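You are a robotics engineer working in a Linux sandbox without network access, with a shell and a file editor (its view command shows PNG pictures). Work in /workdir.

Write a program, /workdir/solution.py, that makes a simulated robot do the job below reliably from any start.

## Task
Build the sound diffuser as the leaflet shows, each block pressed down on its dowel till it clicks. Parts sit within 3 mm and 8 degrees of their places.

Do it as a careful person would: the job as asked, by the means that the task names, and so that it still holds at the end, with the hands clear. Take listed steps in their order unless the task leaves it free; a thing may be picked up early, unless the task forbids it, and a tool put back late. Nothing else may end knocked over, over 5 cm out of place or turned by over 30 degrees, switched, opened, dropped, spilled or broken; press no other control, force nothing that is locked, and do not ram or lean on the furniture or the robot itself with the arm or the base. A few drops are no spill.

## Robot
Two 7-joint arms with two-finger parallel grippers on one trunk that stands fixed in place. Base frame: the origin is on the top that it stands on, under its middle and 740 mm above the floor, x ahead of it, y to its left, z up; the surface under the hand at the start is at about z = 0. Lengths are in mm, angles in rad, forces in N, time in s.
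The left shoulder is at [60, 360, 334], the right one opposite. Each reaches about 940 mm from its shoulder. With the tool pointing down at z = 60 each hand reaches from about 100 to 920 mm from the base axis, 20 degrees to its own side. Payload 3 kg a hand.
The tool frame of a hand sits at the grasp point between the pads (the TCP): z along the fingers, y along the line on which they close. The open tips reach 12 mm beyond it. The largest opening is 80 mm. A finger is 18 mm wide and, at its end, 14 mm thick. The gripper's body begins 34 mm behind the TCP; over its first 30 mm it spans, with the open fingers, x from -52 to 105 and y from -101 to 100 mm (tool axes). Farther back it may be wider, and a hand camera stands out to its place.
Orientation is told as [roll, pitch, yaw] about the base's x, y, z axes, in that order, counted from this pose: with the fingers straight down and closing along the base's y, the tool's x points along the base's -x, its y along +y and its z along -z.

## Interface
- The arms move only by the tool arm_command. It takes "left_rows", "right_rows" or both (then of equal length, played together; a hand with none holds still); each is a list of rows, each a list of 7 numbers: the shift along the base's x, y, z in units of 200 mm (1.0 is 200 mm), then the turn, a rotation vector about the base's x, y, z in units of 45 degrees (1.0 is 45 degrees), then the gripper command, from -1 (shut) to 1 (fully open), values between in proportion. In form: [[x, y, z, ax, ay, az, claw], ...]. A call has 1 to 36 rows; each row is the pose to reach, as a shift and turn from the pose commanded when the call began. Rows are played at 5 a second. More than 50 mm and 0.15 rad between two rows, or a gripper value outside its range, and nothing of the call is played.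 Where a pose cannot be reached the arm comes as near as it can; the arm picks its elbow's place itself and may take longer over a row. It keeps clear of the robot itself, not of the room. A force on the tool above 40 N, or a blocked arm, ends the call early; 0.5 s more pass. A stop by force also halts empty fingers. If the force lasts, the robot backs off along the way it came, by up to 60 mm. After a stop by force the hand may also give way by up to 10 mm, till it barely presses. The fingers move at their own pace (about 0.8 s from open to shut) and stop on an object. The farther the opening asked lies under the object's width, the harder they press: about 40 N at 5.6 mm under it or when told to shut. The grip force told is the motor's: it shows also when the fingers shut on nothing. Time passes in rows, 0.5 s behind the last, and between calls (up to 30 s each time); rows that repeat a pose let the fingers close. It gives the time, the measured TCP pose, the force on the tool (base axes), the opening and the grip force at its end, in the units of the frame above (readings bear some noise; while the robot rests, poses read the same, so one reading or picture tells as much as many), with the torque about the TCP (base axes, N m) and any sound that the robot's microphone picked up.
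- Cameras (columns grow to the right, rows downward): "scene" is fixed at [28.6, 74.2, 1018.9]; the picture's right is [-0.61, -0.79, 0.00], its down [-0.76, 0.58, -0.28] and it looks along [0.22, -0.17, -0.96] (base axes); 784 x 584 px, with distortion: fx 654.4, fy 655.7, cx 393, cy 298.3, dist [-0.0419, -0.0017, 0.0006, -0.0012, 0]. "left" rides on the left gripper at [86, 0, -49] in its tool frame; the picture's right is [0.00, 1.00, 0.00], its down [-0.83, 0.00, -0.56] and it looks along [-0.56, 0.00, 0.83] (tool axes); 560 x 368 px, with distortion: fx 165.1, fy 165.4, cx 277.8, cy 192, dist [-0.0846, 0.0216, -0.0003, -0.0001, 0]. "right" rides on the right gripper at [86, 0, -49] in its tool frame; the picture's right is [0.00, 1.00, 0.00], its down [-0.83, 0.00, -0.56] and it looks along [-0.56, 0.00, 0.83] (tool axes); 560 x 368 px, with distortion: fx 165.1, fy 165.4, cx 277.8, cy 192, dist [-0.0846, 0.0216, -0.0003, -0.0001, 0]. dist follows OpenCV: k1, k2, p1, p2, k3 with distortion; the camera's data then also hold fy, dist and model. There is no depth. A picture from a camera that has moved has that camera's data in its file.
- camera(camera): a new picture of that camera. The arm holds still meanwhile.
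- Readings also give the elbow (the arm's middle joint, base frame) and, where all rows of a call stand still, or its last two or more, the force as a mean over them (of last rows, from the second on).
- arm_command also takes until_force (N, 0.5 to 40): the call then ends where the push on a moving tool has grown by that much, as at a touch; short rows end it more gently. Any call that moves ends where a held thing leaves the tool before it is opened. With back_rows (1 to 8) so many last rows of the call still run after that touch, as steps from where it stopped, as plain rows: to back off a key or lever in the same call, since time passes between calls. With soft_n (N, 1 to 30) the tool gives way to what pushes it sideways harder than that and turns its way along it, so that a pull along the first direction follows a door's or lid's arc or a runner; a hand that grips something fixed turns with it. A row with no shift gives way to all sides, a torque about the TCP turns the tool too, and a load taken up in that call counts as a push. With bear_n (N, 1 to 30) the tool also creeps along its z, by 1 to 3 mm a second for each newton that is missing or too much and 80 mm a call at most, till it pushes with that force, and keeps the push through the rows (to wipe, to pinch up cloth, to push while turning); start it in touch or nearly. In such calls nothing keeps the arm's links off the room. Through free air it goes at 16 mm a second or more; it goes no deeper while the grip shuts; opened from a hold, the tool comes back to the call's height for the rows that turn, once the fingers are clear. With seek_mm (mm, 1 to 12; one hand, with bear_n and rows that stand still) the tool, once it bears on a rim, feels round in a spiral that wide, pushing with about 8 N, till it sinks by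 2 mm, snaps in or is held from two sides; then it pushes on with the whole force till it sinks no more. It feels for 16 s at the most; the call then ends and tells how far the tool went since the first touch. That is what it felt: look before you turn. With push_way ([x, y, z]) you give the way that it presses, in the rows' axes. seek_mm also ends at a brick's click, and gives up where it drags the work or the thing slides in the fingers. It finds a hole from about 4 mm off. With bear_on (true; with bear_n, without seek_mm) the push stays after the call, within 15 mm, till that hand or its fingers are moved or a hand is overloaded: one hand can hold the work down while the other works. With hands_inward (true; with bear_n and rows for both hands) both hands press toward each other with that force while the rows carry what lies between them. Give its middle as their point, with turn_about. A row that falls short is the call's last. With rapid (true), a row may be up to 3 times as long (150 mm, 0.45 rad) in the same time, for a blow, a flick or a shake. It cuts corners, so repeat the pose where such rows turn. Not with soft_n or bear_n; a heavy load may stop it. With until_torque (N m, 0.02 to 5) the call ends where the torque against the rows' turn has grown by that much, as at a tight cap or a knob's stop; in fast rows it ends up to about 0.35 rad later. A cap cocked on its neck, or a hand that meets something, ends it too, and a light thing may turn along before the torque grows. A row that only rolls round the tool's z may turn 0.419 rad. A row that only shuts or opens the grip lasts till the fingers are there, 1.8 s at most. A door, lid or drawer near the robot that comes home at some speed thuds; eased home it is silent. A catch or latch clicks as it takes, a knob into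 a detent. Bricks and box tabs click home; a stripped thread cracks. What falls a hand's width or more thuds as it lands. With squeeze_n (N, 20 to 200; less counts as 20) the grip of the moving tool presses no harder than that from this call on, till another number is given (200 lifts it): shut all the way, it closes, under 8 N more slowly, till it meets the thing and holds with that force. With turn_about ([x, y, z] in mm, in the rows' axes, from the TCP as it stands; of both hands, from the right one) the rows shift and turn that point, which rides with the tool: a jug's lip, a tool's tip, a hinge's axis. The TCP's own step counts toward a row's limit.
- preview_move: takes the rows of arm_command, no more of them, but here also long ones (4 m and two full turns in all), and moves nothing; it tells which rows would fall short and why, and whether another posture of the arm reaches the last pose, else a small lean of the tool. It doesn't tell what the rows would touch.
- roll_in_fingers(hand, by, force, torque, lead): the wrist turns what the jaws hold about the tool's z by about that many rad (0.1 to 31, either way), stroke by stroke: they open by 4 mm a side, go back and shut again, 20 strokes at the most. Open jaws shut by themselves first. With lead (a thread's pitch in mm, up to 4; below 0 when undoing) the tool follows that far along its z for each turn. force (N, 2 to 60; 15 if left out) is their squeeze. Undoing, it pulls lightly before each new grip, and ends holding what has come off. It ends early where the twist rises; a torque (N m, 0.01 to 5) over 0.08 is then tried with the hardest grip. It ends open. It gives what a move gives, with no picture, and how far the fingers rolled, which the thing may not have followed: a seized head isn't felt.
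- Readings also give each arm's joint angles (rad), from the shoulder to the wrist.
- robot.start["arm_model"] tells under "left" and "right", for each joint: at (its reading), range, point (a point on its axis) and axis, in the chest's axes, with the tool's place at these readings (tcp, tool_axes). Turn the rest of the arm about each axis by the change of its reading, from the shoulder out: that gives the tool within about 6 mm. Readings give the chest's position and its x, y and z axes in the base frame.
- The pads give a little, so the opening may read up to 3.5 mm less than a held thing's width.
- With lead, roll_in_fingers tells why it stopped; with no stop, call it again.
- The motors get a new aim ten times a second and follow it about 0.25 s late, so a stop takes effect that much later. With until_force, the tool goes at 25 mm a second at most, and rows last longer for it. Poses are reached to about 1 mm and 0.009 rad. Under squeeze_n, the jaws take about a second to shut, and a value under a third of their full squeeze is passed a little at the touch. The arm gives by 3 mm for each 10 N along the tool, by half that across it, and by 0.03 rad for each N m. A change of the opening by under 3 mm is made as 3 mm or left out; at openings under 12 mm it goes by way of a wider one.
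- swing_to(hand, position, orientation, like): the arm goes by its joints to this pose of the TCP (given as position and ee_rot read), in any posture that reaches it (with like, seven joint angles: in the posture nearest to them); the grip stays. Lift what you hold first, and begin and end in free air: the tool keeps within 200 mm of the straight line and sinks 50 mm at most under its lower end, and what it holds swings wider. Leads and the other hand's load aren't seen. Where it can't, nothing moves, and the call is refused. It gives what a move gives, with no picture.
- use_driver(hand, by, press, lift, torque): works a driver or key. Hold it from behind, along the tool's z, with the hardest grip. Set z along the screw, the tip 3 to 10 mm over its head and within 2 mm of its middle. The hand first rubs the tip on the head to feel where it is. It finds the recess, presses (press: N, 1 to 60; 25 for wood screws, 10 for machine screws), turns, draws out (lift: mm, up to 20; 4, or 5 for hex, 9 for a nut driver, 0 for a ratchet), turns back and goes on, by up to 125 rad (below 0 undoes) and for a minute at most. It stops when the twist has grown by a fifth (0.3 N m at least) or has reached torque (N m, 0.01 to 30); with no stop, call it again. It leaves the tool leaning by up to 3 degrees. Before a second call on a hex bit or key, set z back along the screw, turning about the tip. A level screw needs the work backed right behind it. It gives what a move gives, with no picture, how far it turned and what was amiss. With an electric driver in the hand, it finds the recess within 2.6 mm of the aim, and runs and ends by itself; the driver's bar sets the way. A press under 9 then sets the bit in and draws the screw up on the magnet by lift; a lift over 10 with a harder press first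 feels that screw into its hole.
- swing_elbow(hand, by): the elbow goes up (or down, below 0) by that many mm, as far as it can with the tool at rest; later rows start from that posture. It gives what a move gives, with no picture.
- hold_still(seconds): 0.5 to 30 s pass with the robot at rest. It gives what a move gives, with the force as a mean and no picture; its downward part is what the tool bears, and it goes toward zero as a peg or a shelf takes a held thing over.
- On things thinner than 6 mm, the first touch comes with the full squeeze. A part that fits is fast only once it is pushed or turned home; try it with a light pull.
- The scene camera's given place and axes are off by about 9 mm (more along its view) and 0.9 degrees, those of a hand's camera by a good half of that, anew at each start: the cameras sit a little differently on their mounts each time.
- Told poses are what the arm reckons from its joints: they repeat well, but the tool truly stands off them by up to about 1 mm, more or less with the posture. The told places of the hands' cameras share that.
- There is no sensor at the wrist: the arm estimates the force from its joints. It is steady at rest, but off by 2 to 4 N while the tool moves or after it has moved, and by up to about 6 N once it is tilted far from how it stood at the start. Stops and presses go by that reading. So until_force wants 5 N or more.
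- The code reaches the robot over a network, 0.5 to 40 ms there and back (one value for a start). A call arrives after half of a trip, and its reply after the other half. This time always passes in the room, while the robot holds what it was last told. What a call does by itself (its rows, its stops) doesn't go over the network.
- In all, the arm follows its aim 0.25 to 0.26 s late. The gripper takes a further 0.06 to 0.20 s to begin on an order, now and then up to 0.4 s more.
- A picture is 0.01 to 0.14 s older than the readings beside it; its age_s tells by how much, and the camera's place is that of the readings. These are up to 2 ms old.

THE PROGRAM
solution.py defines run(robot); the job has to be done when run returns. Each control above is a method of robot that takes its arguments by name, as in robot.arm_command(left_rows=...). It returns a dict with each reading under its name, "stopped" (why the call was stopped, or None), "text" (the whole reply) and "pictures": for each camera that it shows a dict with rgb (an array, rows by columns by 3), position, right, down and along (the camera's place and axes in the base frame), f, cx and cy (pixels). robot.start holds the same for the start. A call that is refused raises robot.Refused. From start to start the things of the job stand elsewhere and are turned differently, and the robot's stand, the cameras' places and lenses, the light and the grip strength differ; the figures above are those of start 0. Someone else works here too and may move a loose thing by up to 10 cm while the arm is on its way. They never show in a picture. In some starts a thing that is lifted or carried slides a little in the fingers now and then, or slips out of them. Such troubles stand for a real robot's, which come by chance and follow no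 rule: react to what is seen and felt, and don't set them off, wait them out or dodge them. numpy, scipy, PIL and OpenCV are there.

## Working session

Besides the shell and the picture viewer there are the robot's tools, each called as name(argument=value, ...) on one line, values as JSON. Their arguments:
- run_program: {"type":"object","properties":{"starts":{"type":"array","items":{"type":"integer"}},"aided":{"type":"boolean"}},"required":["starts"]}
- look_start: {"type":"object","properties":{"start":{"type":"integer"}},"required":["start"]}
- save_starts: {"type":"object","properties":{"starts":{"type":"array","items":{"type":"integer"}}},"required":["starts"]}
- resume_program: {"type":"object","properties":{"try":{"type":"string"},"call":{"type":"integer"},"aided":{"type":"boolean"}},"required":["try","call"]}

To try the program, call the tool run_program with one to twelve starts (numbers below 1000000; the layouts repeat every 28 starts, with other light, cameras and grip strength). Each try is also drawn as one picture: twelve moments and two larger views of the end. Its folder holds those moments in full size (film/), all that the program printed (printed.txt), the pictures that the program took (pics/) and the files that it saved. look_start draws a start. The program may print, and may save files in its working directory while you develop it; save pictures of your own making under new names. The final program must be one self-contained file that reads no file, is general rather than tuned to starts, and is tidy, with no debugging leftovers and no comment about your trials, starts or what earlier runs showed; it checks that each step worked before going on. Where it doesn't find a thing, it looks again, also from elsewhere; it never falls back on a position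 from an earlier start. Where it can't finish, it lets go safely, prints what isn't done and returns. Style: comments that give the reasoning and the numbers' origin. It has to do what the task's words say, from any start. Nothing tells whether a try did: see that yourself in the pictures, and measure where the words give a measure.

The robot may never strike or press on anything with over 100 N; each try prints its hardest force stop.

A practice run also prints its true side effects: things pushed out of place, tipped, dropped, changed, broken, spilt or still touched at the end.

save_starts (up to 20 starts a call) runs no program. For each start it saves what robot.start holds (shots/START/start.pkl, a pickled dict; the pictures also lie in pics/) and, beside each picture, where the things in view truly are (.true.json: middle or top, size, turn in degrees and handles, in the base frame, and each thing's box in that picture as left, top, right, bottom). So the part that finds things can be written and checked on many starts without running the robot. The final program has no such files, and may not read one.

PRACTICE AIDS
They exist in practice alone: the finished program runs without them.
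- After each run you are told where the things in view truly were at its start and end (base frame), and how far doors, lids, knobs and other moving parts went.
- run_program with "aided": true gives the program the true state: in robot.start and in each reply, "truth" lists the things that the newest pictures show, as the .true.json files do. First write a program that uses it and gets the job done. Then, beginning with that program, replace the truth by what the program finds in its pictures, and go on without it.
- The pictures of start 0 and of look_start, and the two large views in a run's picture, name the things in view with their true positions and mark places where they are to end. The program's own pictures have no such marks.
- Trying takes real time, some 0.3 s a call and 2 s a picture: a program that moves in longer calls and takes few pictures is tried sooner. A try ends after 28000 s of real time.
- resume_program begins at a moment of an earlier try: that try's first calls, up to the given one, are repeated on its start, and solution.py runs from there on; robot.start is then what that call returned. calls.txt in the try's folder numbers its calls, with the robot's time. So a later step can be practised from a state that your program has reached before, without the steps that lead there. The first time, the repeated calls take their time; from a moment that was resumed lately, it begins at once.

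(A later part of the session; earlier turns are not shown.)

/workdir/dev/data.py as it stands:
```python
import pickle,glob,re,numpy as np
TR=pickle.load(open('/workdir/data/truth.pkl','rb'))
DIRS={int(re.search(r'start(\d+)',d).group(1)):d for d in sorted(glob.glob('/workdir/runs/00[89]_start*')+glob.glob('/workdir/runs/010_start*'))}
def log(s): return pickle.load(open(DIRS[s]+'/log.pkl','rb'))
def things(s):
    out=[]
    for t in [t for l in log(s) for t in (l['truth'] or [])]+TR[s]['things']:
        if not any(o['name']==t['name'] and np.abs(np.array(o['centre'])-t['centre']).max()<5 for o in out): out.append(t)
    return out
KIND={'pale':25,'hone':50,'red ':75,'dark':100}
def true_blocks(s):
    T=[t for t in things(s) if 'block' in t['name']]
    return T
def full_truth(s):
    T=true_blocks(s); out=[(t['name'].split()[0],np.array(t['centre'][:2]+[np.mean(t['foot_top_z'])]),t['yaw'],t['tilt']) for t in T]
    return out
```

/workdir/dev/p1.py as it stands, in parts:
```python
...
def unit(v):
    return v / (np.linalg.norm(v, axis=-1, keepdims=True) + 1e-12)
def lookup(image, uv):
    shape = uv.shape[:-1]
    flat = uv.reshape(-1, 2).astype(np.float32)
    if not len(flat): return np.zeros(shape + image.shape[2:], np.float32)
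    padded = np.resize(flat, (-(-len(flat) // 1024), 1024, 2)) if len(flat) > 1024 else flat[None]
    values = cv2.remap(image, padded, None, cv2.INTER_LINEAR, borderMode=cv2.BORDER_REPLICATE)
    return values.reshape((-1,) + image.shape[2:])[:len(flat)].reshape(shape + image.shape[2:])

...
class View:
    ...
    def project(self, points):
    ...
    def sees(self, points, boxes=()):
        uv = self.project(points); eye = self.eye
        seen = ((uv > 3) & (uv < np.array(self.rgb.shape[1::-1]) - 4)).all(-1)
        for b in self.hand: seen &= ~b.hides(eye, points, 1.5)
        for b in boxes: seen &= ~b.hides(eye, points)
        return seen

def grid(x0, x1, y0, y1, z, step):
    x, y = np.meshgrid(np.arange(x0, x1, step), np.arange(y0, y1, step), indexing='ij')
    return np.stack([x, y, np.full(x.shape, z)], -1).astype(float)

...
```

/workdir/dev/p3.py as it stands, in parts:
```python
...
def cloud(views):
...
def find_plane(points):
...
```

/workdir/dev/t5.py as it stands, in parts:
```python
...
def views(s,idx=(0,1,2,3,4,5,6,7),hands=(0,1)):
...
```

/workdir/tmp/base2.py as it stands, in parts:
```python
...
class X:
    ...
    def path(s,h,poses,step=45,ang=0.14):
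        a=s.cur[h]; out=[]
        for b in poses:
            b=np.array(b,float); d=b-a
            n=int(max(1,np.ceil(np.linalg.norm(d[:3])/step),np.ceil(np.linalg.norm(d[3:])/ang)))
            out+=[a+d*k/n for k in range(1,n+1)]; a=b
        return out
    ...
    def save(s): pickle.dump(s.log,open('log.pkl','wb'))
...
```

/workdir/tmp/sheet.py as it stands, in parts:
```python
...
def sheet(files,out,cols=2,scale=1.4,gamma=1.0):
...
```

View /workdir/start0/pics/000_scene.png

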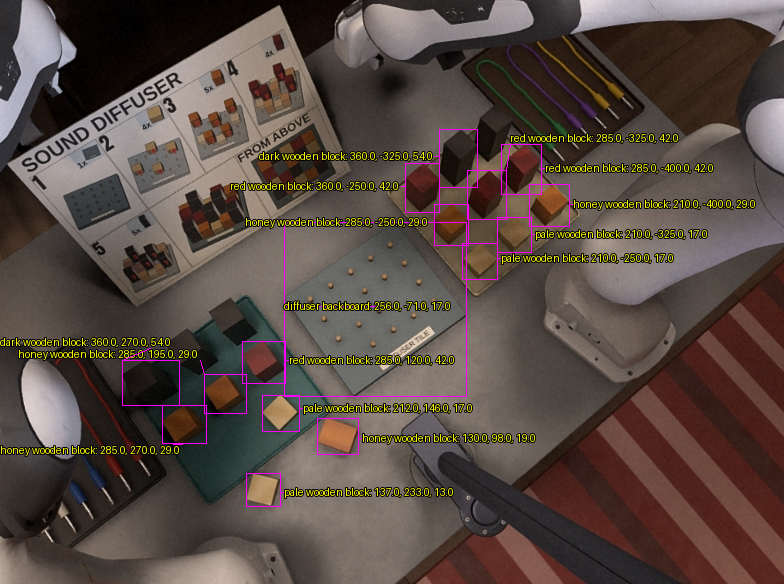

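```bash
cd /workdir/dev; cat > t10.py <<'E'
from data import *
for s in range(28):
    T=things(s)
    b=[t for t in T if 'backboard' in t['name']][0]
    B=[t for t in T if 'block' in t['name']]
    st=[t for t in B if t['centre'][0]<250 and t['centre'][1]>0]
    print(s,len(B),'board',b['centre'][:2],b['yaw'],' | '.join('%s %d,%d z%d y%d t%d'%(t['name'][:1],*t['centre'][:2],t['foot_top_z'][0],t['yaw'],t['tilt']) for t in st))
print([ (t['name'],t['centre'],t.get('size'),t.get('yaw')) for t in things(0) if 'block' not in t['name']])
print([ (t['name'][:4],t['centre'][:2],t.get('yaw')) for t in things(0) if 'block' in t['name']])
print(things(0)[0])
E
python t10.py; cat ../tmp/sheet.py; ls ../runs/009_start0/pics | head -40
```

```text
0 15 board [256.0, -71.0] -92.0 p 137,233 z0 y128 t0 | p 212,146 z4 y-82 t0 | h 130,98 z0 y-147 t90
1 18 board [274.0, -73.0] -87.0 p 118,175 z0 y30 t0 | p 197,132 z4 y164 t0 | h 41,149 z0 y3 t90
2 15 board [247.0, 39.0] -90.0 p 43,223 z0 y171 t0 | p 220,299 z4 y-116 t0 | h 210,220 z4 y-94 t0
3 15 board [269.0, -75.0] -87.0 p 210,270 z4 y-90 t0 | p 225,183 z4 y177 t0 | h 46,146 z0 y69 t90
4 16 board [277.0, -76.0] -89.0 p 213,204 z4 y-163 t0 | p 116,196 z0 y28 t0 | h 61,90 z0 y-120 t90
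5 15 board [262.0, -62.0] -90.0 p 215,194 z4 y75 t0 | p 117,190 z0 y117 t0 | h 235,104 z4 y-6 t90
6 15 board [274.0, -78.0] -88.0 p 131,236 z0 y72 t0 | p 81,149 z0 y20 t0 | h 210,120 z4 y-94 t0
7 15 board [248.0, -64.0] -97.0 p 53,148 z0 y98 t0 | p 210,195 z4 y-94 t0 | h 210,120 z4 y-94 t0
8 15 board [245.0, -51.0] -90.0 p 210,270 z4 y-90 t0 | p 32,136 z0 y-27 t0 | h 216,191 z4 y-153 t90
9 16 board [259.0, -63.0] -87.0 p 136,205 z0 y173 t0 | p 210,195 z4 y-94 t0 | h 100,122 z0 y-155 t90
10 15 board [274.0, -59.0] -91.0 p 126,229 z0 y-7 t0 | p 125,95 z0 y-67 t0 | h 195,191 z4 y-79 t90
11 15 board [242.0, 30.0] -95.0 p 207,300 z4 y-50 t0 | p 36,203 z0 y163 t0 | h 224,208 z4 y-2 t90
12 17 board [278.0, -51.0] -91.0 p 224,277 z4 y-90 t0 | p 133,218 z0 y108 t0 | h 104,109 z0 y-82 t90
13 15 board [258.0, 27.0] -90.0 p 228,359 z4 y-90 t0 | p 214,271 z4 y67 t0 | h 47,186 z0 y59 t90
14 17 board [251.0, -60.0] -93.0 p 216,136 z4 y141 t0 | p 108,109 z0 y-136 t0 | h 197,205 z4 y-3 t90
15 17 board [274.0, -65.0] -90.0 p 216,213 z4 y-73 t0 | p 131,167 z0 y-171 t0 | h 107,85 z0 y-127 t90
16 15 board [251.0, -52.0] -92.0 p 210,270 z4 y-90 t0 | p 129,212 z0 y179 t0 | h 61,103 z0 y-23 t90
17 15 board [267.0, -58.0] -91.0 p 225,175 z4 y-180 t0 | p 130,237 z0 y157 t0 | h 117,136 z0 y65 t90
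18 18 board [263.0, -57.0] -90.0 p 210,270 z4 y-90 t0 | p 193,178 z4 y177 t0 | h 115,136 z0 y-91 t90
19 15 board [252.0, -17.0] -95.0 p 210,320 z4 y-90 t0 | p 120,214 z0 y-150 t0 | h 93,142 z0 y-92 t90
20 18 board [278.0, -68.0] -95.0 p 140,232 z0 y95 t0 | p 141,155 z0 y-82 t0 | h 201,178 z4 y-2 t90
21 15 board [274.0, 35.0] -90.0 p 237,367 z4 y-90 t0 | p 236,292 z4 y-94 t0 | h 141,225 z0 y-81 t90
22 16 board [265.0, 130.0] -86.0 p 216,409 z4 y-137 t0 | p 235,316 z4 y-46 t0 | h 120,466 z0 y-137 t90
23 15 board [263.0, -52.0] -91.0 p 224,213 z4 y114 t0 | p 122,151 z0 y-173 t0 | h 64,93 z0 y-94 t90
24 15 board [268.0, -72.0] -91.0 p 54,138 z0 y121 t0 | p 198,275 z4 y113 t0 | h 130,118 z0 y73 t90
25 17 board [256.0, -58.0] -94.0 p 224,222 z4 y-60 t0 | p 65,145 z0 y53 t0 | h 122,224 z0 y-111 t90
26 16 board [259.0, -76.0] -87.0 p 211,241 z4 y-67 t0 | p 46,132 z0 y-117 t0 | h 210,120 z4 y-94 t0
27 15 board [258.0, -75.0] -86.0 p 221,127 z4 y-7 t0 | p 139,172 z0 y50 t0 | h 81,100 z0 y126 t90
[('diffuser backboard', [256.0, -71.0, 17.0], [220.0, 195.0, 33.0], -92.0)]
[('pale', [137.0, 233.0], 128.0), ('pale', [210.0, -250.0], -87.0), ('pale', [212.0, 146.0], -82.0), ('pale', [210.0, -325.0], -88.0), ('hone', [210.0, -400.0], -89.0), ('hone', [130.0, 98.0], -147.0), ('hone', [285.0, -250.0], -86.0), ('hone', [285.0, 270.0], -92.0), ('hone', [285.0, 195.0], -92.0), ('red ', [285.0, -325.0], -86.0), ('red ', [285.0, 120.0], -93.0), ('red ', [285.0, -400.0], -89.0), ('red ', [360.0, -250.0], -88.0), ('dark', [360.0, 270.0], -94.0), ('dark', [360.0, -325.0], -87.0)]
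{'name': 'diffuser backboard', 'centre': [256.0, -71.0, 17.0], 'size': [220.0, 195.0, 33.0], 'yaw': -92.0, 'tilt': 0, 'foot_top_z': [0.0, 33.0]}
import cv2,sys,numpy as np
def sheet(files,out,cols=2,scale=1.4,gamma=1.0):
    ims=[]
    for f in files:
        im=cv2.imread(f) if isinstance(f,str) else f
        im=cv2.resize(im,None,fx=scale,fy=scale,interpolation=cv2.INTER_CUBIC)
        if gamma!=1: im=(255*(im/255.)**gamma).astype(np.uint8)
        if isinstance(f,str): cv2.putText(im,f.split('/')[-1][:-4],(5,im.shape[0]-8),0,0.6,(0,255,0),1)
        ims.append(im)
    h=max(i.shape[0] for i in ims); w=max(i.shape[1] for i in ims)
    ims=[cv2.copyMakeBorder(i,0,h-i.shape[0],0,w-i.shape[1],0) for i in ims]
    while len(ims)%cols: ims.append(np.zeros_like(ims[0]))
    cv2.imwrite(out,np.vstack([np.hstack(ims[i:i+cols]) for i in range(0,len(ims),cols)]))
if __name__=='__main__':
    sheet(sys.argv[3:],'/workdir/tmp/a.png',int(sys.argv[1]),float(sys.argv[2]))
000_left.json
000_left.png
000_right.json
000_right.png
000_scene.json
000_scene.png
005_right.json
005_right.png
008_right.json
008_right.png
010_right.json
010_right.png
012_right.json
012_right.png
015_right.json
015_right.png
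017_right.json
017_right.png
019_right.json
019_right.png
022_right.json
022_right.png
026_left.json
026_left.png
028_left.json
028_left.png
031_left.json
031_left.png
033_left.json
033_left.png
035_left.json
035_left.png
038_left.json
038_left.png
040_left.json
040_left.png
043_left.json
043_left.png
046_scene.json
046_scene.png
```

```bash
cd /workdir; P=runs/009_start0/pics; python tmp/sheet.py 3 1.1 $P/008_right.png $P/010_right.png $P/012_right.png $P/015_right.png $P/017_right.png $P/022_right.png $P/028_left.png $P/033_left.png $P/035_left.png; cat $P/008_right.json; python - <<'E'
import pickle
st=pickle.load(open('/workdir/shots/0/start.pkl','rb'))
print({k:(v if k not in('pictures','text') else type(v)) for k,v in st.items()})
print({k:(v if k!='rgb' else v.shape) for k,v in st['pictures']['scene'].items()})
E
```

```text
{"position": [339.8, -329.1, 388.9], "right": [0.0006, 1.0, -0.0036], "down": [0.9876, -0.0, 0.1574], "along": [0.1574, -0.0036, -0.9876], "f": 165.1, "cx": 277.8, "cy": 192.0, "fy": 165.4, "dist": [-0.0846, 0.0216, -0.0003, -0.0001, 0], "model": "radial", "age_s": 0.039}{'stopped': None, 'text': <class 'str'>, 'time': 0.0, 'left_position': [671.8, 164.9, 310.6], 'left_ee_rot': [0.0, 0.0, 0.0], 'left_contact_force': [0.0, 0.0, 0.0], 'left_ft_torque': [0.0, 0.0, 0.0], 'left_gripper_width': 80.1, 'left_grip_force': 0.1, 'left_joint angles': [0.241, 0.302, 0.077, 1.723, -0.026, 1.119, 0.325], 'left_elbow': [226.0, 313.1, 611.0], 'right_position': [473.0, -296.0, 262.5], 'right_ee_rot': [0.0, 0.002, 0.0], 'right_contact_force': [0.0, 0.0, 0.0], 'right_ft_torque': [0.0, 0.0, 0.0], 'right_gripper_width': 80.1, 'right_grip_force': 0.1, 'right_joint angles': [0.08, -0.297, 0.075, 2.585, 0.028, 0.853, 0.133], 'right_elbow': [46.0, -354.9, 659.9], 'chest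 position': [0.2, 0.1, 334.0], 'chest axes': [[1.0, -0.0002, 0.0], [0.0002, 1.0, 0.0], [0.0, 0.0, 1.0]], 'pictures': <class 'dict'>, 'arm_model': {'left': {'at': [0.24051, 0.30194, 0.07662, 1.72177, -0.02531, 1.11876, 0.32481], 'range': [[-2.86234, 2.86234], [-1.72788, 1.72788], [-2.86234, 2.86234], [0.10472, 3.03687], [-2.86234, 2.86234], [-0.57596, 3.12414], [-3.64774, 2.07694]], 'point': [[60.0, 360.0, 0.0], [60.0, 360.0, 0.0], [151.3, 337.6, 301.7], [226.0, 312.8, 277.3], [588.2, 193.0, 183.7], [588.2, 193.0, 183.7], [671.6, 164.9, 76.7]], 'axis': [[0.0, 0.0, -1.0], [0.2382, 0.9712, 0.0], [-0.2888, 0.0708, -0.9548], [0.3086, 0.9509, -0.0228], [-0.8525, 0.2871, 0.4368], [0.3192, 0.9477, 0.0], [0.0, 0.0, 1.0]], 'slides': [False, False, False, False, False, False, False], 'tcp': [671.6, 164.9, -23.3], 'tool_axes': [[-1.0, 0.0, 0.0], [0.0, 1.0, 0.0], [0.0, 0.0, -1.0]]}, 'right': {'at': [0.08029, -0.29636, 0.07418, 2.58483, 0.02827, 0.85382, 0.13299], 'range': [[-2.86234, 2.86234], [-1.72788, 1.72788], [-2.86234, 2.86234], [0.10472, 3.03687], [-2.86234, 2.86234], [-0.57596, 3.12414], [-3.64774, 2.07694]], 'point': [[60.0, -360.0, 0.0], [60.0, -360.0, 0.0], [-32.0, -367.4, 302.3], [46.0, -355.0, 326.3], [386.1, -307.3, 135.7], [386.1, -307.3, 135.7], [473.2, -295.8, 28.6]], 'axis': [[0.0, 0.0, 1.0], [-0.0801, 0.9968, 0.0], [-0.2911, -0.0234, 0.9564], [-0.1506, 0.9884, -0.0217], [0.7464, 0.0993, -0.6581], [-0.1322, 0.9912, -0.0003], [-0.0011, -0.0005, -1.0]], 'slides': [False, False, False, False, False, False, False], 'tcp': [473.1, -295.8, -71.4], 'tool_axes': [[-1.0, 0.0004, 0.0011], [0.0004, 1.0, -0.0005], [-0.0011, -0.0005, -1.0]]}}}
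{'position': array([  28.6,   74.2, 1018.9]), 'right': array([-0.6067, -0.7949,  0.    ]), 'down': array([-0.7633,  0.5825, -0.2794]), 'along': array([ 0.2221, -0.1695, -0.9602]), 'f': 654.4, 'cx': 393.0, 'cy': 298.3, 'fy': 655.7, 'dist': array([-0.0419, -0.0017,  0.0006, -0.0012,  0.    ]), 'model': 'radial', 'age_s': 0.058, 'rgb': (584, 784, 3)}
```

View /workdir/tmp/a.png

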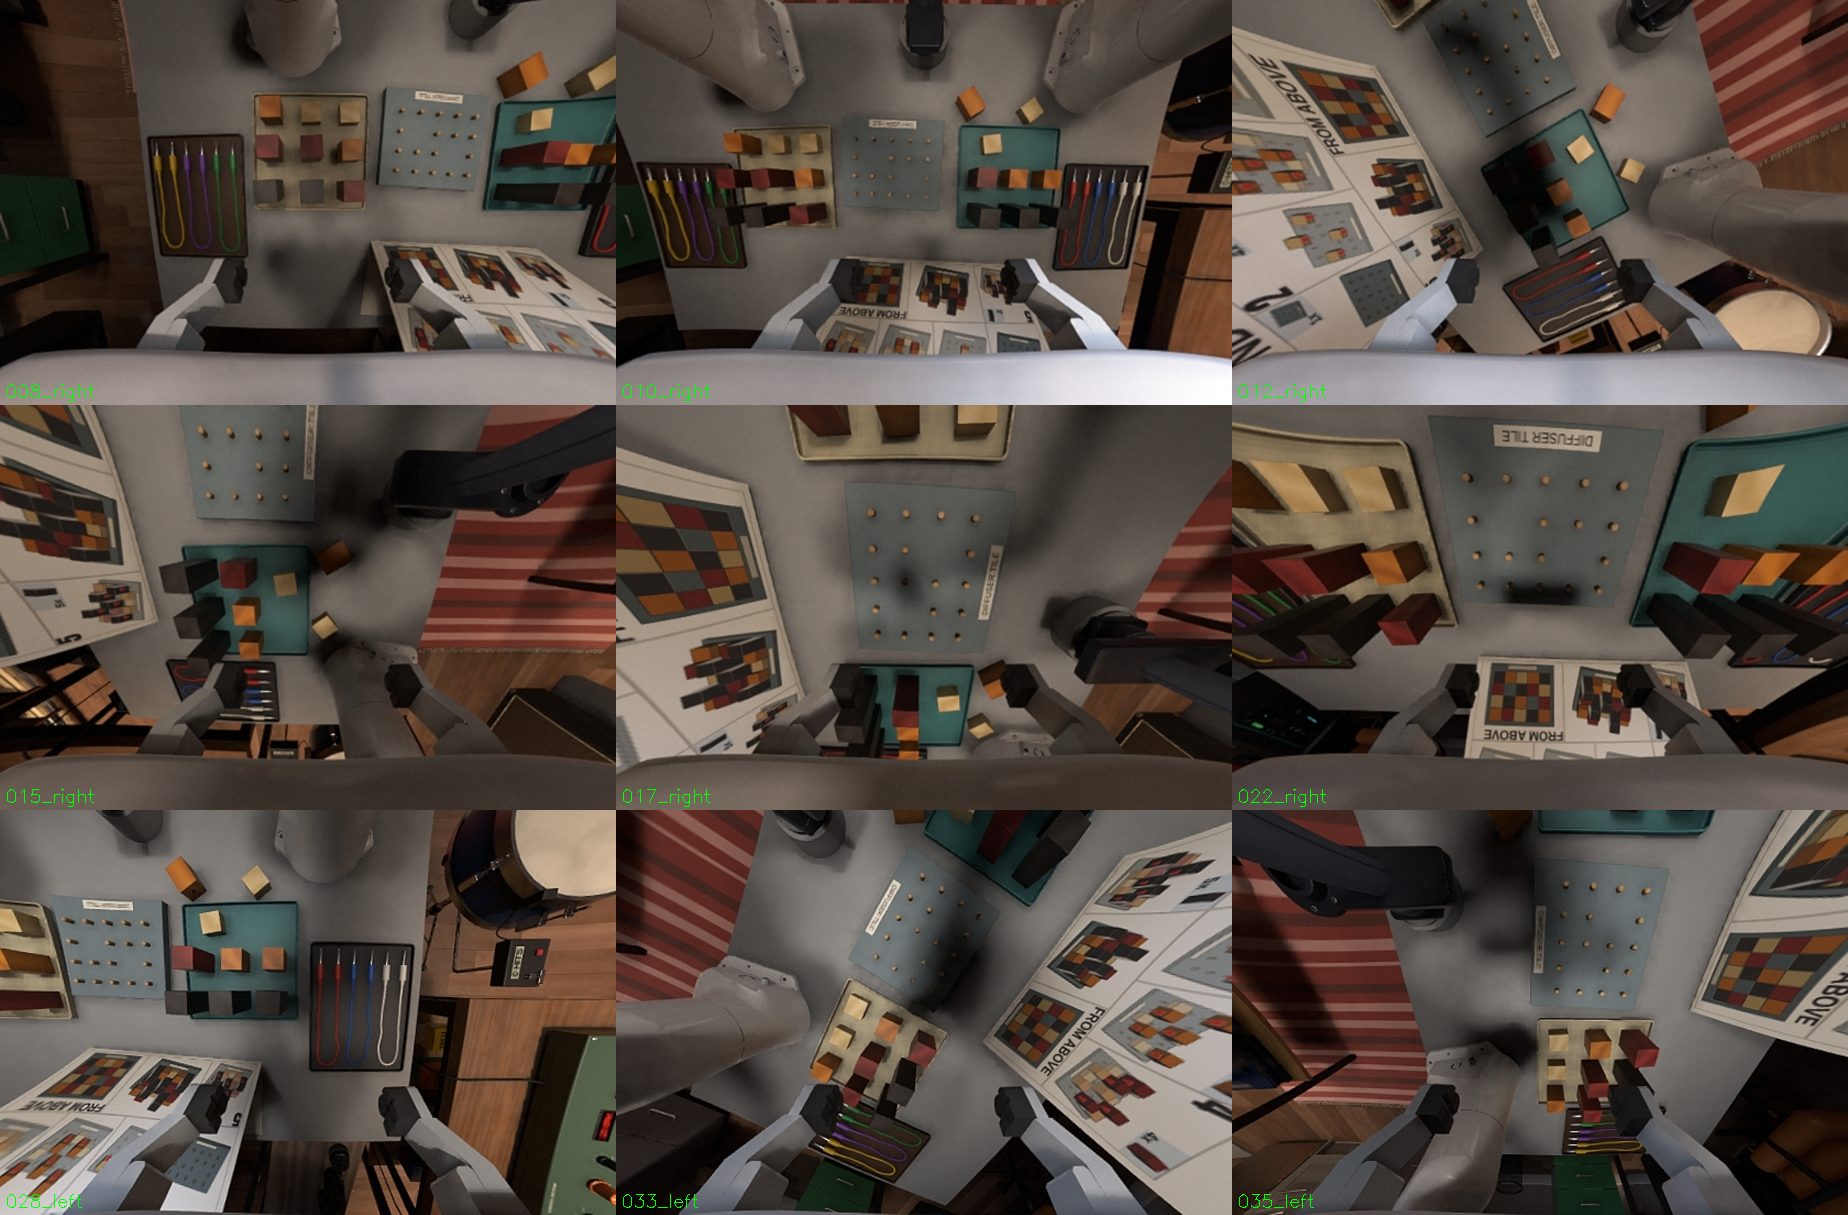

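```bash
cd /workdir/dev; cat > t11.py <<'E'
import sys; sys.path.insert(0,'../tmp')
from t5 import *; from p3 import *; from sheet import sheet
ims=[]
for s in (0,11,22,17):
    V=views(s,(1,2,3,4,5,6,7))
    on,ax=find_plane(cloud(V[1:4]+V[8:11]))
    o=on.mean(0); loc=(on-o)@ax; print(s,len(on),np.percentile(loc[:,0],[0,1,50,99,100]),np.percentile(loc[:,1]+o[2]/ax[2,1],[0,1,99,100]))
    foot=o-ax[:,1]*o[2]/ax[2,1]
    g=grid(-310,10,-260,260,0,1.0); P=foot+g[...,1:2]*ax[:,0]-g[...,:1]*ax[:,1]
    W=[v.sees(P)*(np.clip(-unit(P-v.eye)@ax[:,2],0,1)/np.linalg.norm(P-v.eye,axis=-1)**2*1e5)**2 for v in V]
    im=sum(w[...,None]*lookup(v.rgb,v.project(P))/v.white for v,w in zip(V,W))/(sum(W)[...,None]+1e-9)
    ims.append(np.clip(im[...,::-1]*110,0,255).astype(np.uint8))
sheet(ims,'../tmp/a.png',2,1.4)
E
python t11.py
```

```text
0 145 [-230.3 -212.9   21.3  142.3  154.7] [ 22.7  24.  225.2 227.2]
11 105 [-227.1 -225.4   31.4  123.9  124.1] [ 23.1  24.1 217.6 221.4]
22 120 [-245.1 -235.2   38.4  133.8  142.5] [ 24.   25.8 226.1 229.3]
17 129 [-135.6 -124.8    8.5  233.5  236.5] [ 32.2  33.9 211.1 225. ]
```

View /workdir/tmp/a.png

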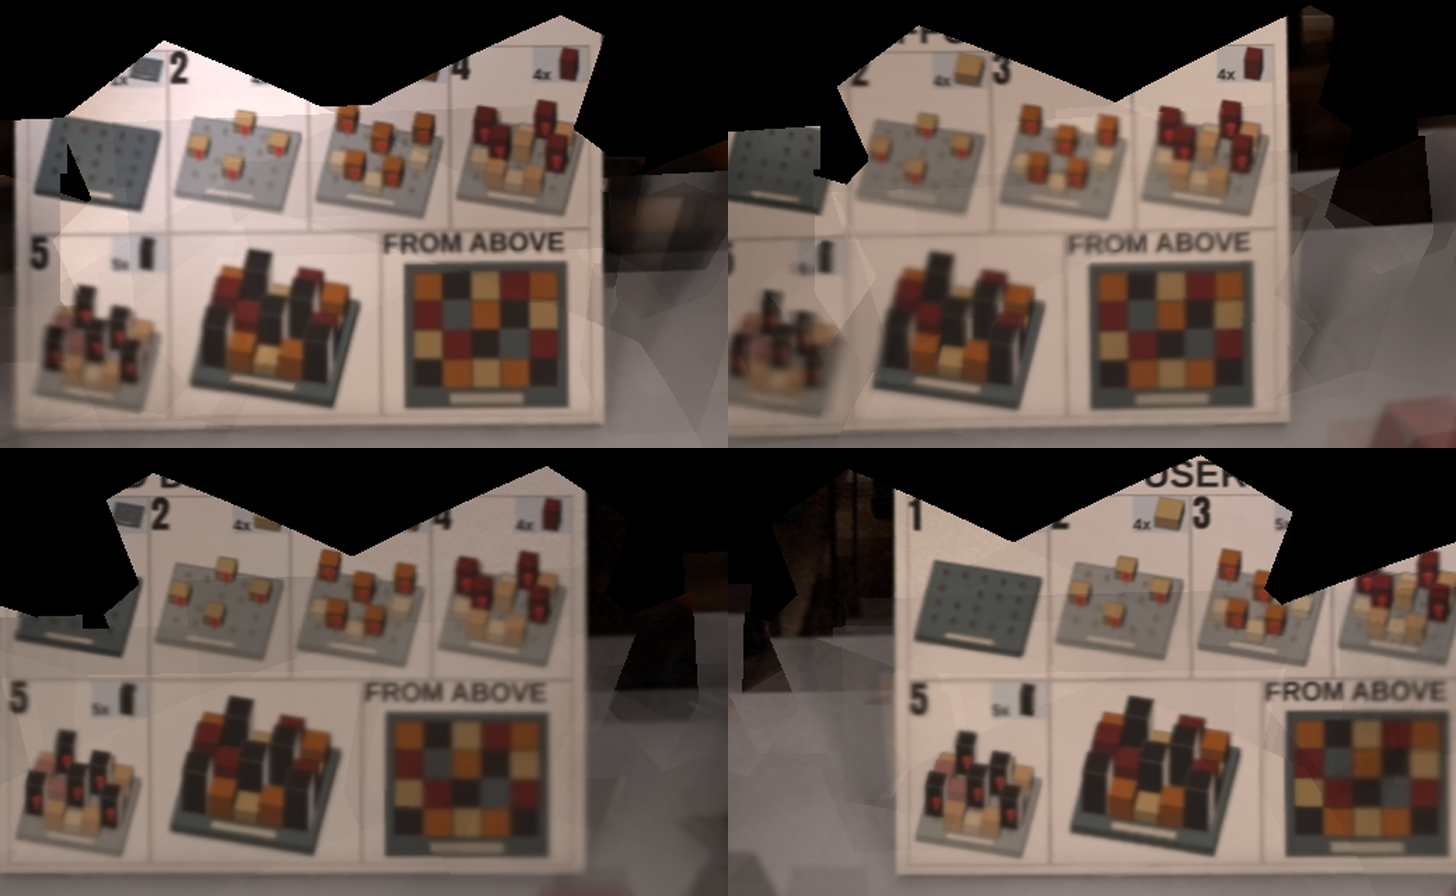

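```bash
cd /workdir/dev; cat > t12.py <<'E'
from t5 import *; from p3 import *
np.set_printoptions(precision=2,suppress=True,linewidth=170)
out=[]
for s in range(28):
  for k in (0,1):
    V=views(s,(1,2,3,4,5,6,7),(k,))
    on,ax=find_plane(cloud(V[1:6]))
    o=np.median(on,0); foot=o-ax[:,1]*o[2]/ax[2,1]
    g=grid(-300,0,-330,330,0,1.0); P=foot+g[...,1:2]*ax[:,0]-g[...,:1]*ax[:,1]
    W=[v.sees(P)*(np.clip(-unit(P-v.eye)@ax[:,2],0,1)/np.linalg.norm(P-v.eye,axis=-1)**2*1e5)**2 for v in V]
    im=np.float32(np.log(sum(w[...,None]*(lookup(v.rgb,v.project(P))+3) for v,w in zip(V,W))/(sum(W)[...,None]+1e-9)+1e-3))
    mu=cv2.blur(im,(13,13)); sd=np.sqrt(np.maximum(cv2.blur(im*im,(13,13))-mu*mu,0).sum(2))
    best=(0,)
    for pitch in np.arange(18,24,0.5):
        h,w=im.shape[0]-int(3*pitch)-1,im.shape[1]-int(4*pitch)-1
        cut=lambda A,a,b:A[round(a*pitch):,round(b*pitch):][:h:2,:w:2]
        pairs=[((a,b),(a+i,b+j)) for a in range(4) for b in range(5) for i,j in((0,1),(1,0)) if a+i<4 and b+j<5]
        sc=sum(np.minimum(np.linalg.norm(cut(mu,*p)-cut(mu,*q),axis=2),0.5)/(cut(sd,*p)+cut(sd,*q)+0.1) for p,q in pairs)/len(pairs)
        i,j=np.unravel_index(sc.argmax(),sc.shape)
        if sc[i,j]>best[0]: best=(sc[i,j],pitch,i*2,j*2,np.array([cut(mu,a,b)[i,j] for a in range(4) for b in range(5)]))
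    q,pitch,i,j,c=best
    paper=np.percentile(mu[max(i-40,0):i+100,max(j-40,0):j+120].reshape(-1,3),90,axis=0)
    c=c-paper; f=np.c_[c[:,0]-c[:,1],c[:,1]-c[:,2],c[:,1]]; out.append(f)
    print(s,k,len(on),'%.2f'%q,pitch,i,j,end=' | ' if k==0 else '\n')
np.save('../data/leaf.npy',out); out=np.array(out); D=np.array(list('HDPRHR-HDPPRD-RDHPHD'))
for c in 'PHRD-':
    f=out[:,D==c].reshape(-1,3); print(c,np.percentile(f,[0,2,50,98,100],axis=0).T.tolist().__repr__()[:0],*np.percentile(f,[0,2,50,98,100],axis=0).T)
E
time python t12.py
```

```text
0 0 76 3.16 20.5 196 436 | 0 1 105 3.48 20.5 194 278
1 0 79 2.73 20.5 194 456 | 1 1 140 2.97 20.5 194 324
2 0 124 2.34 20.5 194 528 | 2 1 97 2.65 21.0 194 344
3 0 94 2.18 20.5 192 522 | 3 1 142 2.79 21.0 196 352
4 0 103 3.19 20.5 194 430 | 4 1 134 3.22 21.0 192 292
5 0 60 1.96 20.5 190 546 | 5 1 180 2.53 21.0 200 430
6 0 76 1.53 21.0 196 548 | 6 1 84 2.34 21.0 192 428
7 0 41 2.18 21.5 194 564 | 7 1 138 2.51 20.5 194 440
8 0 95 2.44 21.0 194 560 | 8 1 135 2.48 21.0 192 452
9 0 69 3.33 21.0 194 406 | 9 1 106 3.37 20.5 194 286
10 0 61 2.39 21.0 194 558 | 10 1 194 2.72 20.5 194 472
11 0 93 3.19 20.5 196 428 | 11 1 65 3.08 21.0 198 272
12 0 104 2.82 20.5 196 432 | 12 1 112 2.73 20.0 192 290
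13 0 113 3.14 20.5 196 436 | 13 1 37 2.49 21.0 194 290
14 0 49 1.77 20.5 192 556 | 14 1 104 2.55 20.5 196 446
15 0 79 1.96 21.0 194 548 | 15 1 167 2.56 20.5 192 414
16 0 105 2.74 20.5 196 494 | 16 1 97 3.06 20.5 196 328
17 0 82 1.71 21.0 194 550 | 17 1 147 2.50 20.5 194 432
18 0 86 3.00 20.5 196 462 | 18 1 152 2.93 20.5 194 336
19 0 105 2.46 21.0 194 526 | 19 1 163 2.73 21.0 194 354
20 0 79 2.28 21.0 192 450 | 20 1 165 2.80 20.5 192 354
21 0 140 2.25 21.5 194 546 | 21 1 114 2.51 20.5 196 426
22 0 59 2.40 21.0 198 456 | 22 1 42 2.42 21.0 196 334
23 0 101 2.38 21.0 194 522 | 23 1 123 3.01 20.5 194 332
24 0 97 2.95 20.5 194 472 | 24 1 91 2.52 20.5 192 314
25 0 72 1.97 20.5 196 554 | 25 1 152 2.66 20.5 194 434
26 0 71 2.02 20.5 198 552 | 26 1 117 2.69 20.5 194 426
27 0 92 3.33 20.5 194 404 | 27 1 81 3.09 20.5 192 288
P  [0.11 0.13 0.14 0.16 0.17] [0.27 0.3  0.33 0.36 0.37] [-0.82 -0.8  -0.47 -0.34 -0.31]
H  [0.36 0.44 0.48 0.51 0.51] [0.46 0.54 0.61 0.67 0.67] [-4.25 -1.21 -0.86 -0.75 -0.69]
R  [0.66 0.7  0.75 0.8  0.82] [-0.02 -0.01  0.01  0.06  0.08] [-1.9  -1.8  -1.48 -1.33 -1.29]
D  [0.02 0.04 0.06 0.11 0.16] [-0.03 -0.02  0.01  0.05  0.09] [-2.27 -1.81 -1.47 -1.33 -1.26]
-  [-0.12 -0.12 -0.1  -0.07 -0.07] [-0.07 -0.06 -0.04 -0.02 -0.01] [-1.34 -1.2  -0.88 -0.76 -0.75]
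real	1m56.310s
user	2m5.606s
sys	0m4.348s
```

```bash
cd /workdir; df -h . | tail -1; grep -h -i "seek" runs/01[1-4]*/calls.txt | cut -c1-260 | head -4; grep -h -i -E "felt|sank|snap|seek|went" runs/01[1-4]*/printed.txt | cut -c1-420 | head -12; python - <<'E'
import pickle
L=pickle.load(open('/workdir/runs/015_start0/log.pkl','rb'))
seen=set()
for l in L:
    k=l[4][:25]
    if k not in seen and len(seen)<4: seen.add(k); print(l[4][:500])
L=pickle.load(open('/workdir/runs/009_start0/log.pkl','rb'))
print(L[3].keys()); print(L[3]['read']['text'])
E
```

```text
/dev/vda        252G  2.3G   79G   3% /
go [243.87, -29.59, 77.0, -0.03, 0.0] 52.7 [243.8, -29.6, 88.2] [-0.002, 0.0, -0.036] F [-1.8, 1.2, -3.4] w 37.6 stopped in row 6 (left hand): the force on the tool changed by as much as was asked; the c ['heard: snap']
['left_mean force: [-2.87, 1.55, 5.8]', 'right_mean force: [-0.45, -2.77, 0.97]', 'the left tool went since the first touch: [0.6, -1.8, -13.0]', 'heard: snap'] stopped in row 3 (left hand): it sank and bears again, or is held from two sides; the commanded pose is now the measured one
['left_mean force: [-1.62, 1.91, 7.59]', 'right_mean force: [0.9, 0.5, -0.47]', 'the left tool went since the first touch: [1.5, 1.1, -13.2]', 'heard: snap'] stopped in row 3 (left hand): it sank and bears again, or is held from two sides; the commanded pose is now the measured one
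['left_mean force: [-2.73, 0.32, 6.69]', 'right_mean force: [0.01, -1.4, 2.06]', 'the left tool went since the first touch: [-0.5, 0.1, -10.4]'] stopped in row 3 (left hand): it sank and bears again, or is held from two sides; the commanded pose is now the measured one
['left_mean force: [-1.32, 0.56, 5.81]', 'right_mean force: [0.44, 1.11, 1.36]', 'the left tool went since the first touch: [-3.8, 6.5, -0.2]'] None
['left_mean force: [-1.7, 1.93, 8.28]', 'right_mean force: [1.37, 0.25, 1.47]', 'the left tool went since the first touch: [-0.3, 2.3, -12.3]'] stopped in row 3 (left hand): it sank and bears again, or is held from two sides; the commanded pose is now the measured one
right hand would fall short: row 1, 2 (row 1: joint 4 at its end (1 is at the shoulder); short by 133.0 mm and 0.314 rad; no clear posture reaches the last pose from here)
every row is in reach
left hand would fall short: row 1, 2 (row 1: the arm would meet the other arm; short by 36.0 mm and 0.052 rad; no clear posture reaches the last pose from here; it does with the tool turned by [-0.122, 0.506, 0.0] rad about the base axes)
dict_keys(['cam', 'pic', 'truth', 'read', 'tag'])
time: 19.8
left_position: [99.5, 759.5, 399.8]
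left_ee_rot: [0.003, 0.0, 1.497]
left_contact_force: [-3.6, -0.4, -3.4]
left_ft_torque: [-0.1, -0.41, -0.2]
left_gripper_width: 80.1
left_grip_force: 0.1
left_joint angles: [-0.696, -0.632, -0.637, 2.372, -0.375, 1.321, 0.361]
left_elbow: [-74.1, 311.9, 627.9]
right_position: [322.1, 185.2, 304.5]
right_ee_rot: [0.0, 0.349, 1.047]
right_contact_force: [-0.9, 0.6, 2.4]
right_ft_torque: [-0.13, -0.22, 0.05]
right_gripper_width: 80.1
right_grip_force: 0.0
right_joint angles: [0.66, 0.482, 0.571, 1.51, -0.192, 1.569, 0.209]
right_elbow: [196.9, -197.2, 582.1]
right joints allow a turn about the tool's z of: [1.92, -4.189]
chest position: [0.2, 0.1, 334.0]
chest axes: [[1.0, 0.0001, 0.0], [-0.0001, 1.0, 0.0], [0.0, 0.0, 1.0]]
```

```bash
cd /workdir; grep -h -B1 -A1 "seek" runs/01[1-4]*/*.txt | cut -c1-200 | head -8; grep -n "seek" -r tmp/*.py solution.py | head -3; head -c 600 runs/014_start0/calls.txt; grep -h "commanded pose" runs/*/printed.txt | sed 's/.*stopped in/stopped in/' | cut -c1-200 | sort | uniq -c | sort -rn | head -5; grep -h -i "out of reach" runs/*/printed.txt | head -2 | cut -c1-500
```

```text
1 4.5 s arm_command
2 10.2 s arm_command
3 12.4 s swing_to
4 17.4 s arm_command
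5 17.4 s preview_move
6 17.4 s preview_move
7 17.4 s preview_move
8 17.5 s preview_move
9 17.5 s preview_move
10 17.5 s preview_move
11 17.5 s preview_move
12 17.6 s preview_move
13 17.6 s preview_move
14 17.6 s preview_move
15 17.6 s preview_move
16 17.7 s preview_move
17 17.7 s preview_move
18 17.7 s preview_move
19 17.8 s preview_move
20 17.8 s preview_move
21 17.8 s preview_move
22 17.8 s preview_move
23 17.9 s preview_move
24 17.9 s preview_move
25 17.9 s preview_move
26 17.9 s preview_move
27 17.9 s preview_m      4 stopped in row 3 (left hand): it sank and bears again, or is held from two sides; the commanded pose is now the measured one
      2 stopped in row 1 (right hand): the force on the tool changed by as much as was asked; the commanded pose now l 
      1 stopped in row 9 (right hand): the force on the tool changed by as much as was asked; the commanded pose now lies on the row's line, as far along as the tool got"]
      1 stopped in row 7 (right hand): the force on the tool changed by as much as was asked; the commanded pose now l 
      1 stopped in row 5 (right hand): the force on the tool changed by as much as was asked; the commanded pose now l 
right hand out of reach, approached as far as the arm can: row 3 (row 3: the arm would meet the other arm; short by 12.0 mm and 0.0 rad)
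chest axes: [[1.0, 0.0, 0.0], [0.0, 1.0, 0.0], [0.0, 0.0, 1.0]] ['stopped', 'text', 'time', 'left_position', 'left_ee_rot', 'left_contact_force', 'left_ft_torque', 'left_gripper_width', 'left_grip_force', 'left_joint angles', 'left_elbow', 'right_position', 'right_ee_rot', 'right_contact_force', 'right_ft_torque', 'right_gripper_width', 'right_grip_force', 'right_joint angles', 'right_elbow', 'right hand out of reach, approached as far as the arm can', "right joints allow a turn about the tool's
```

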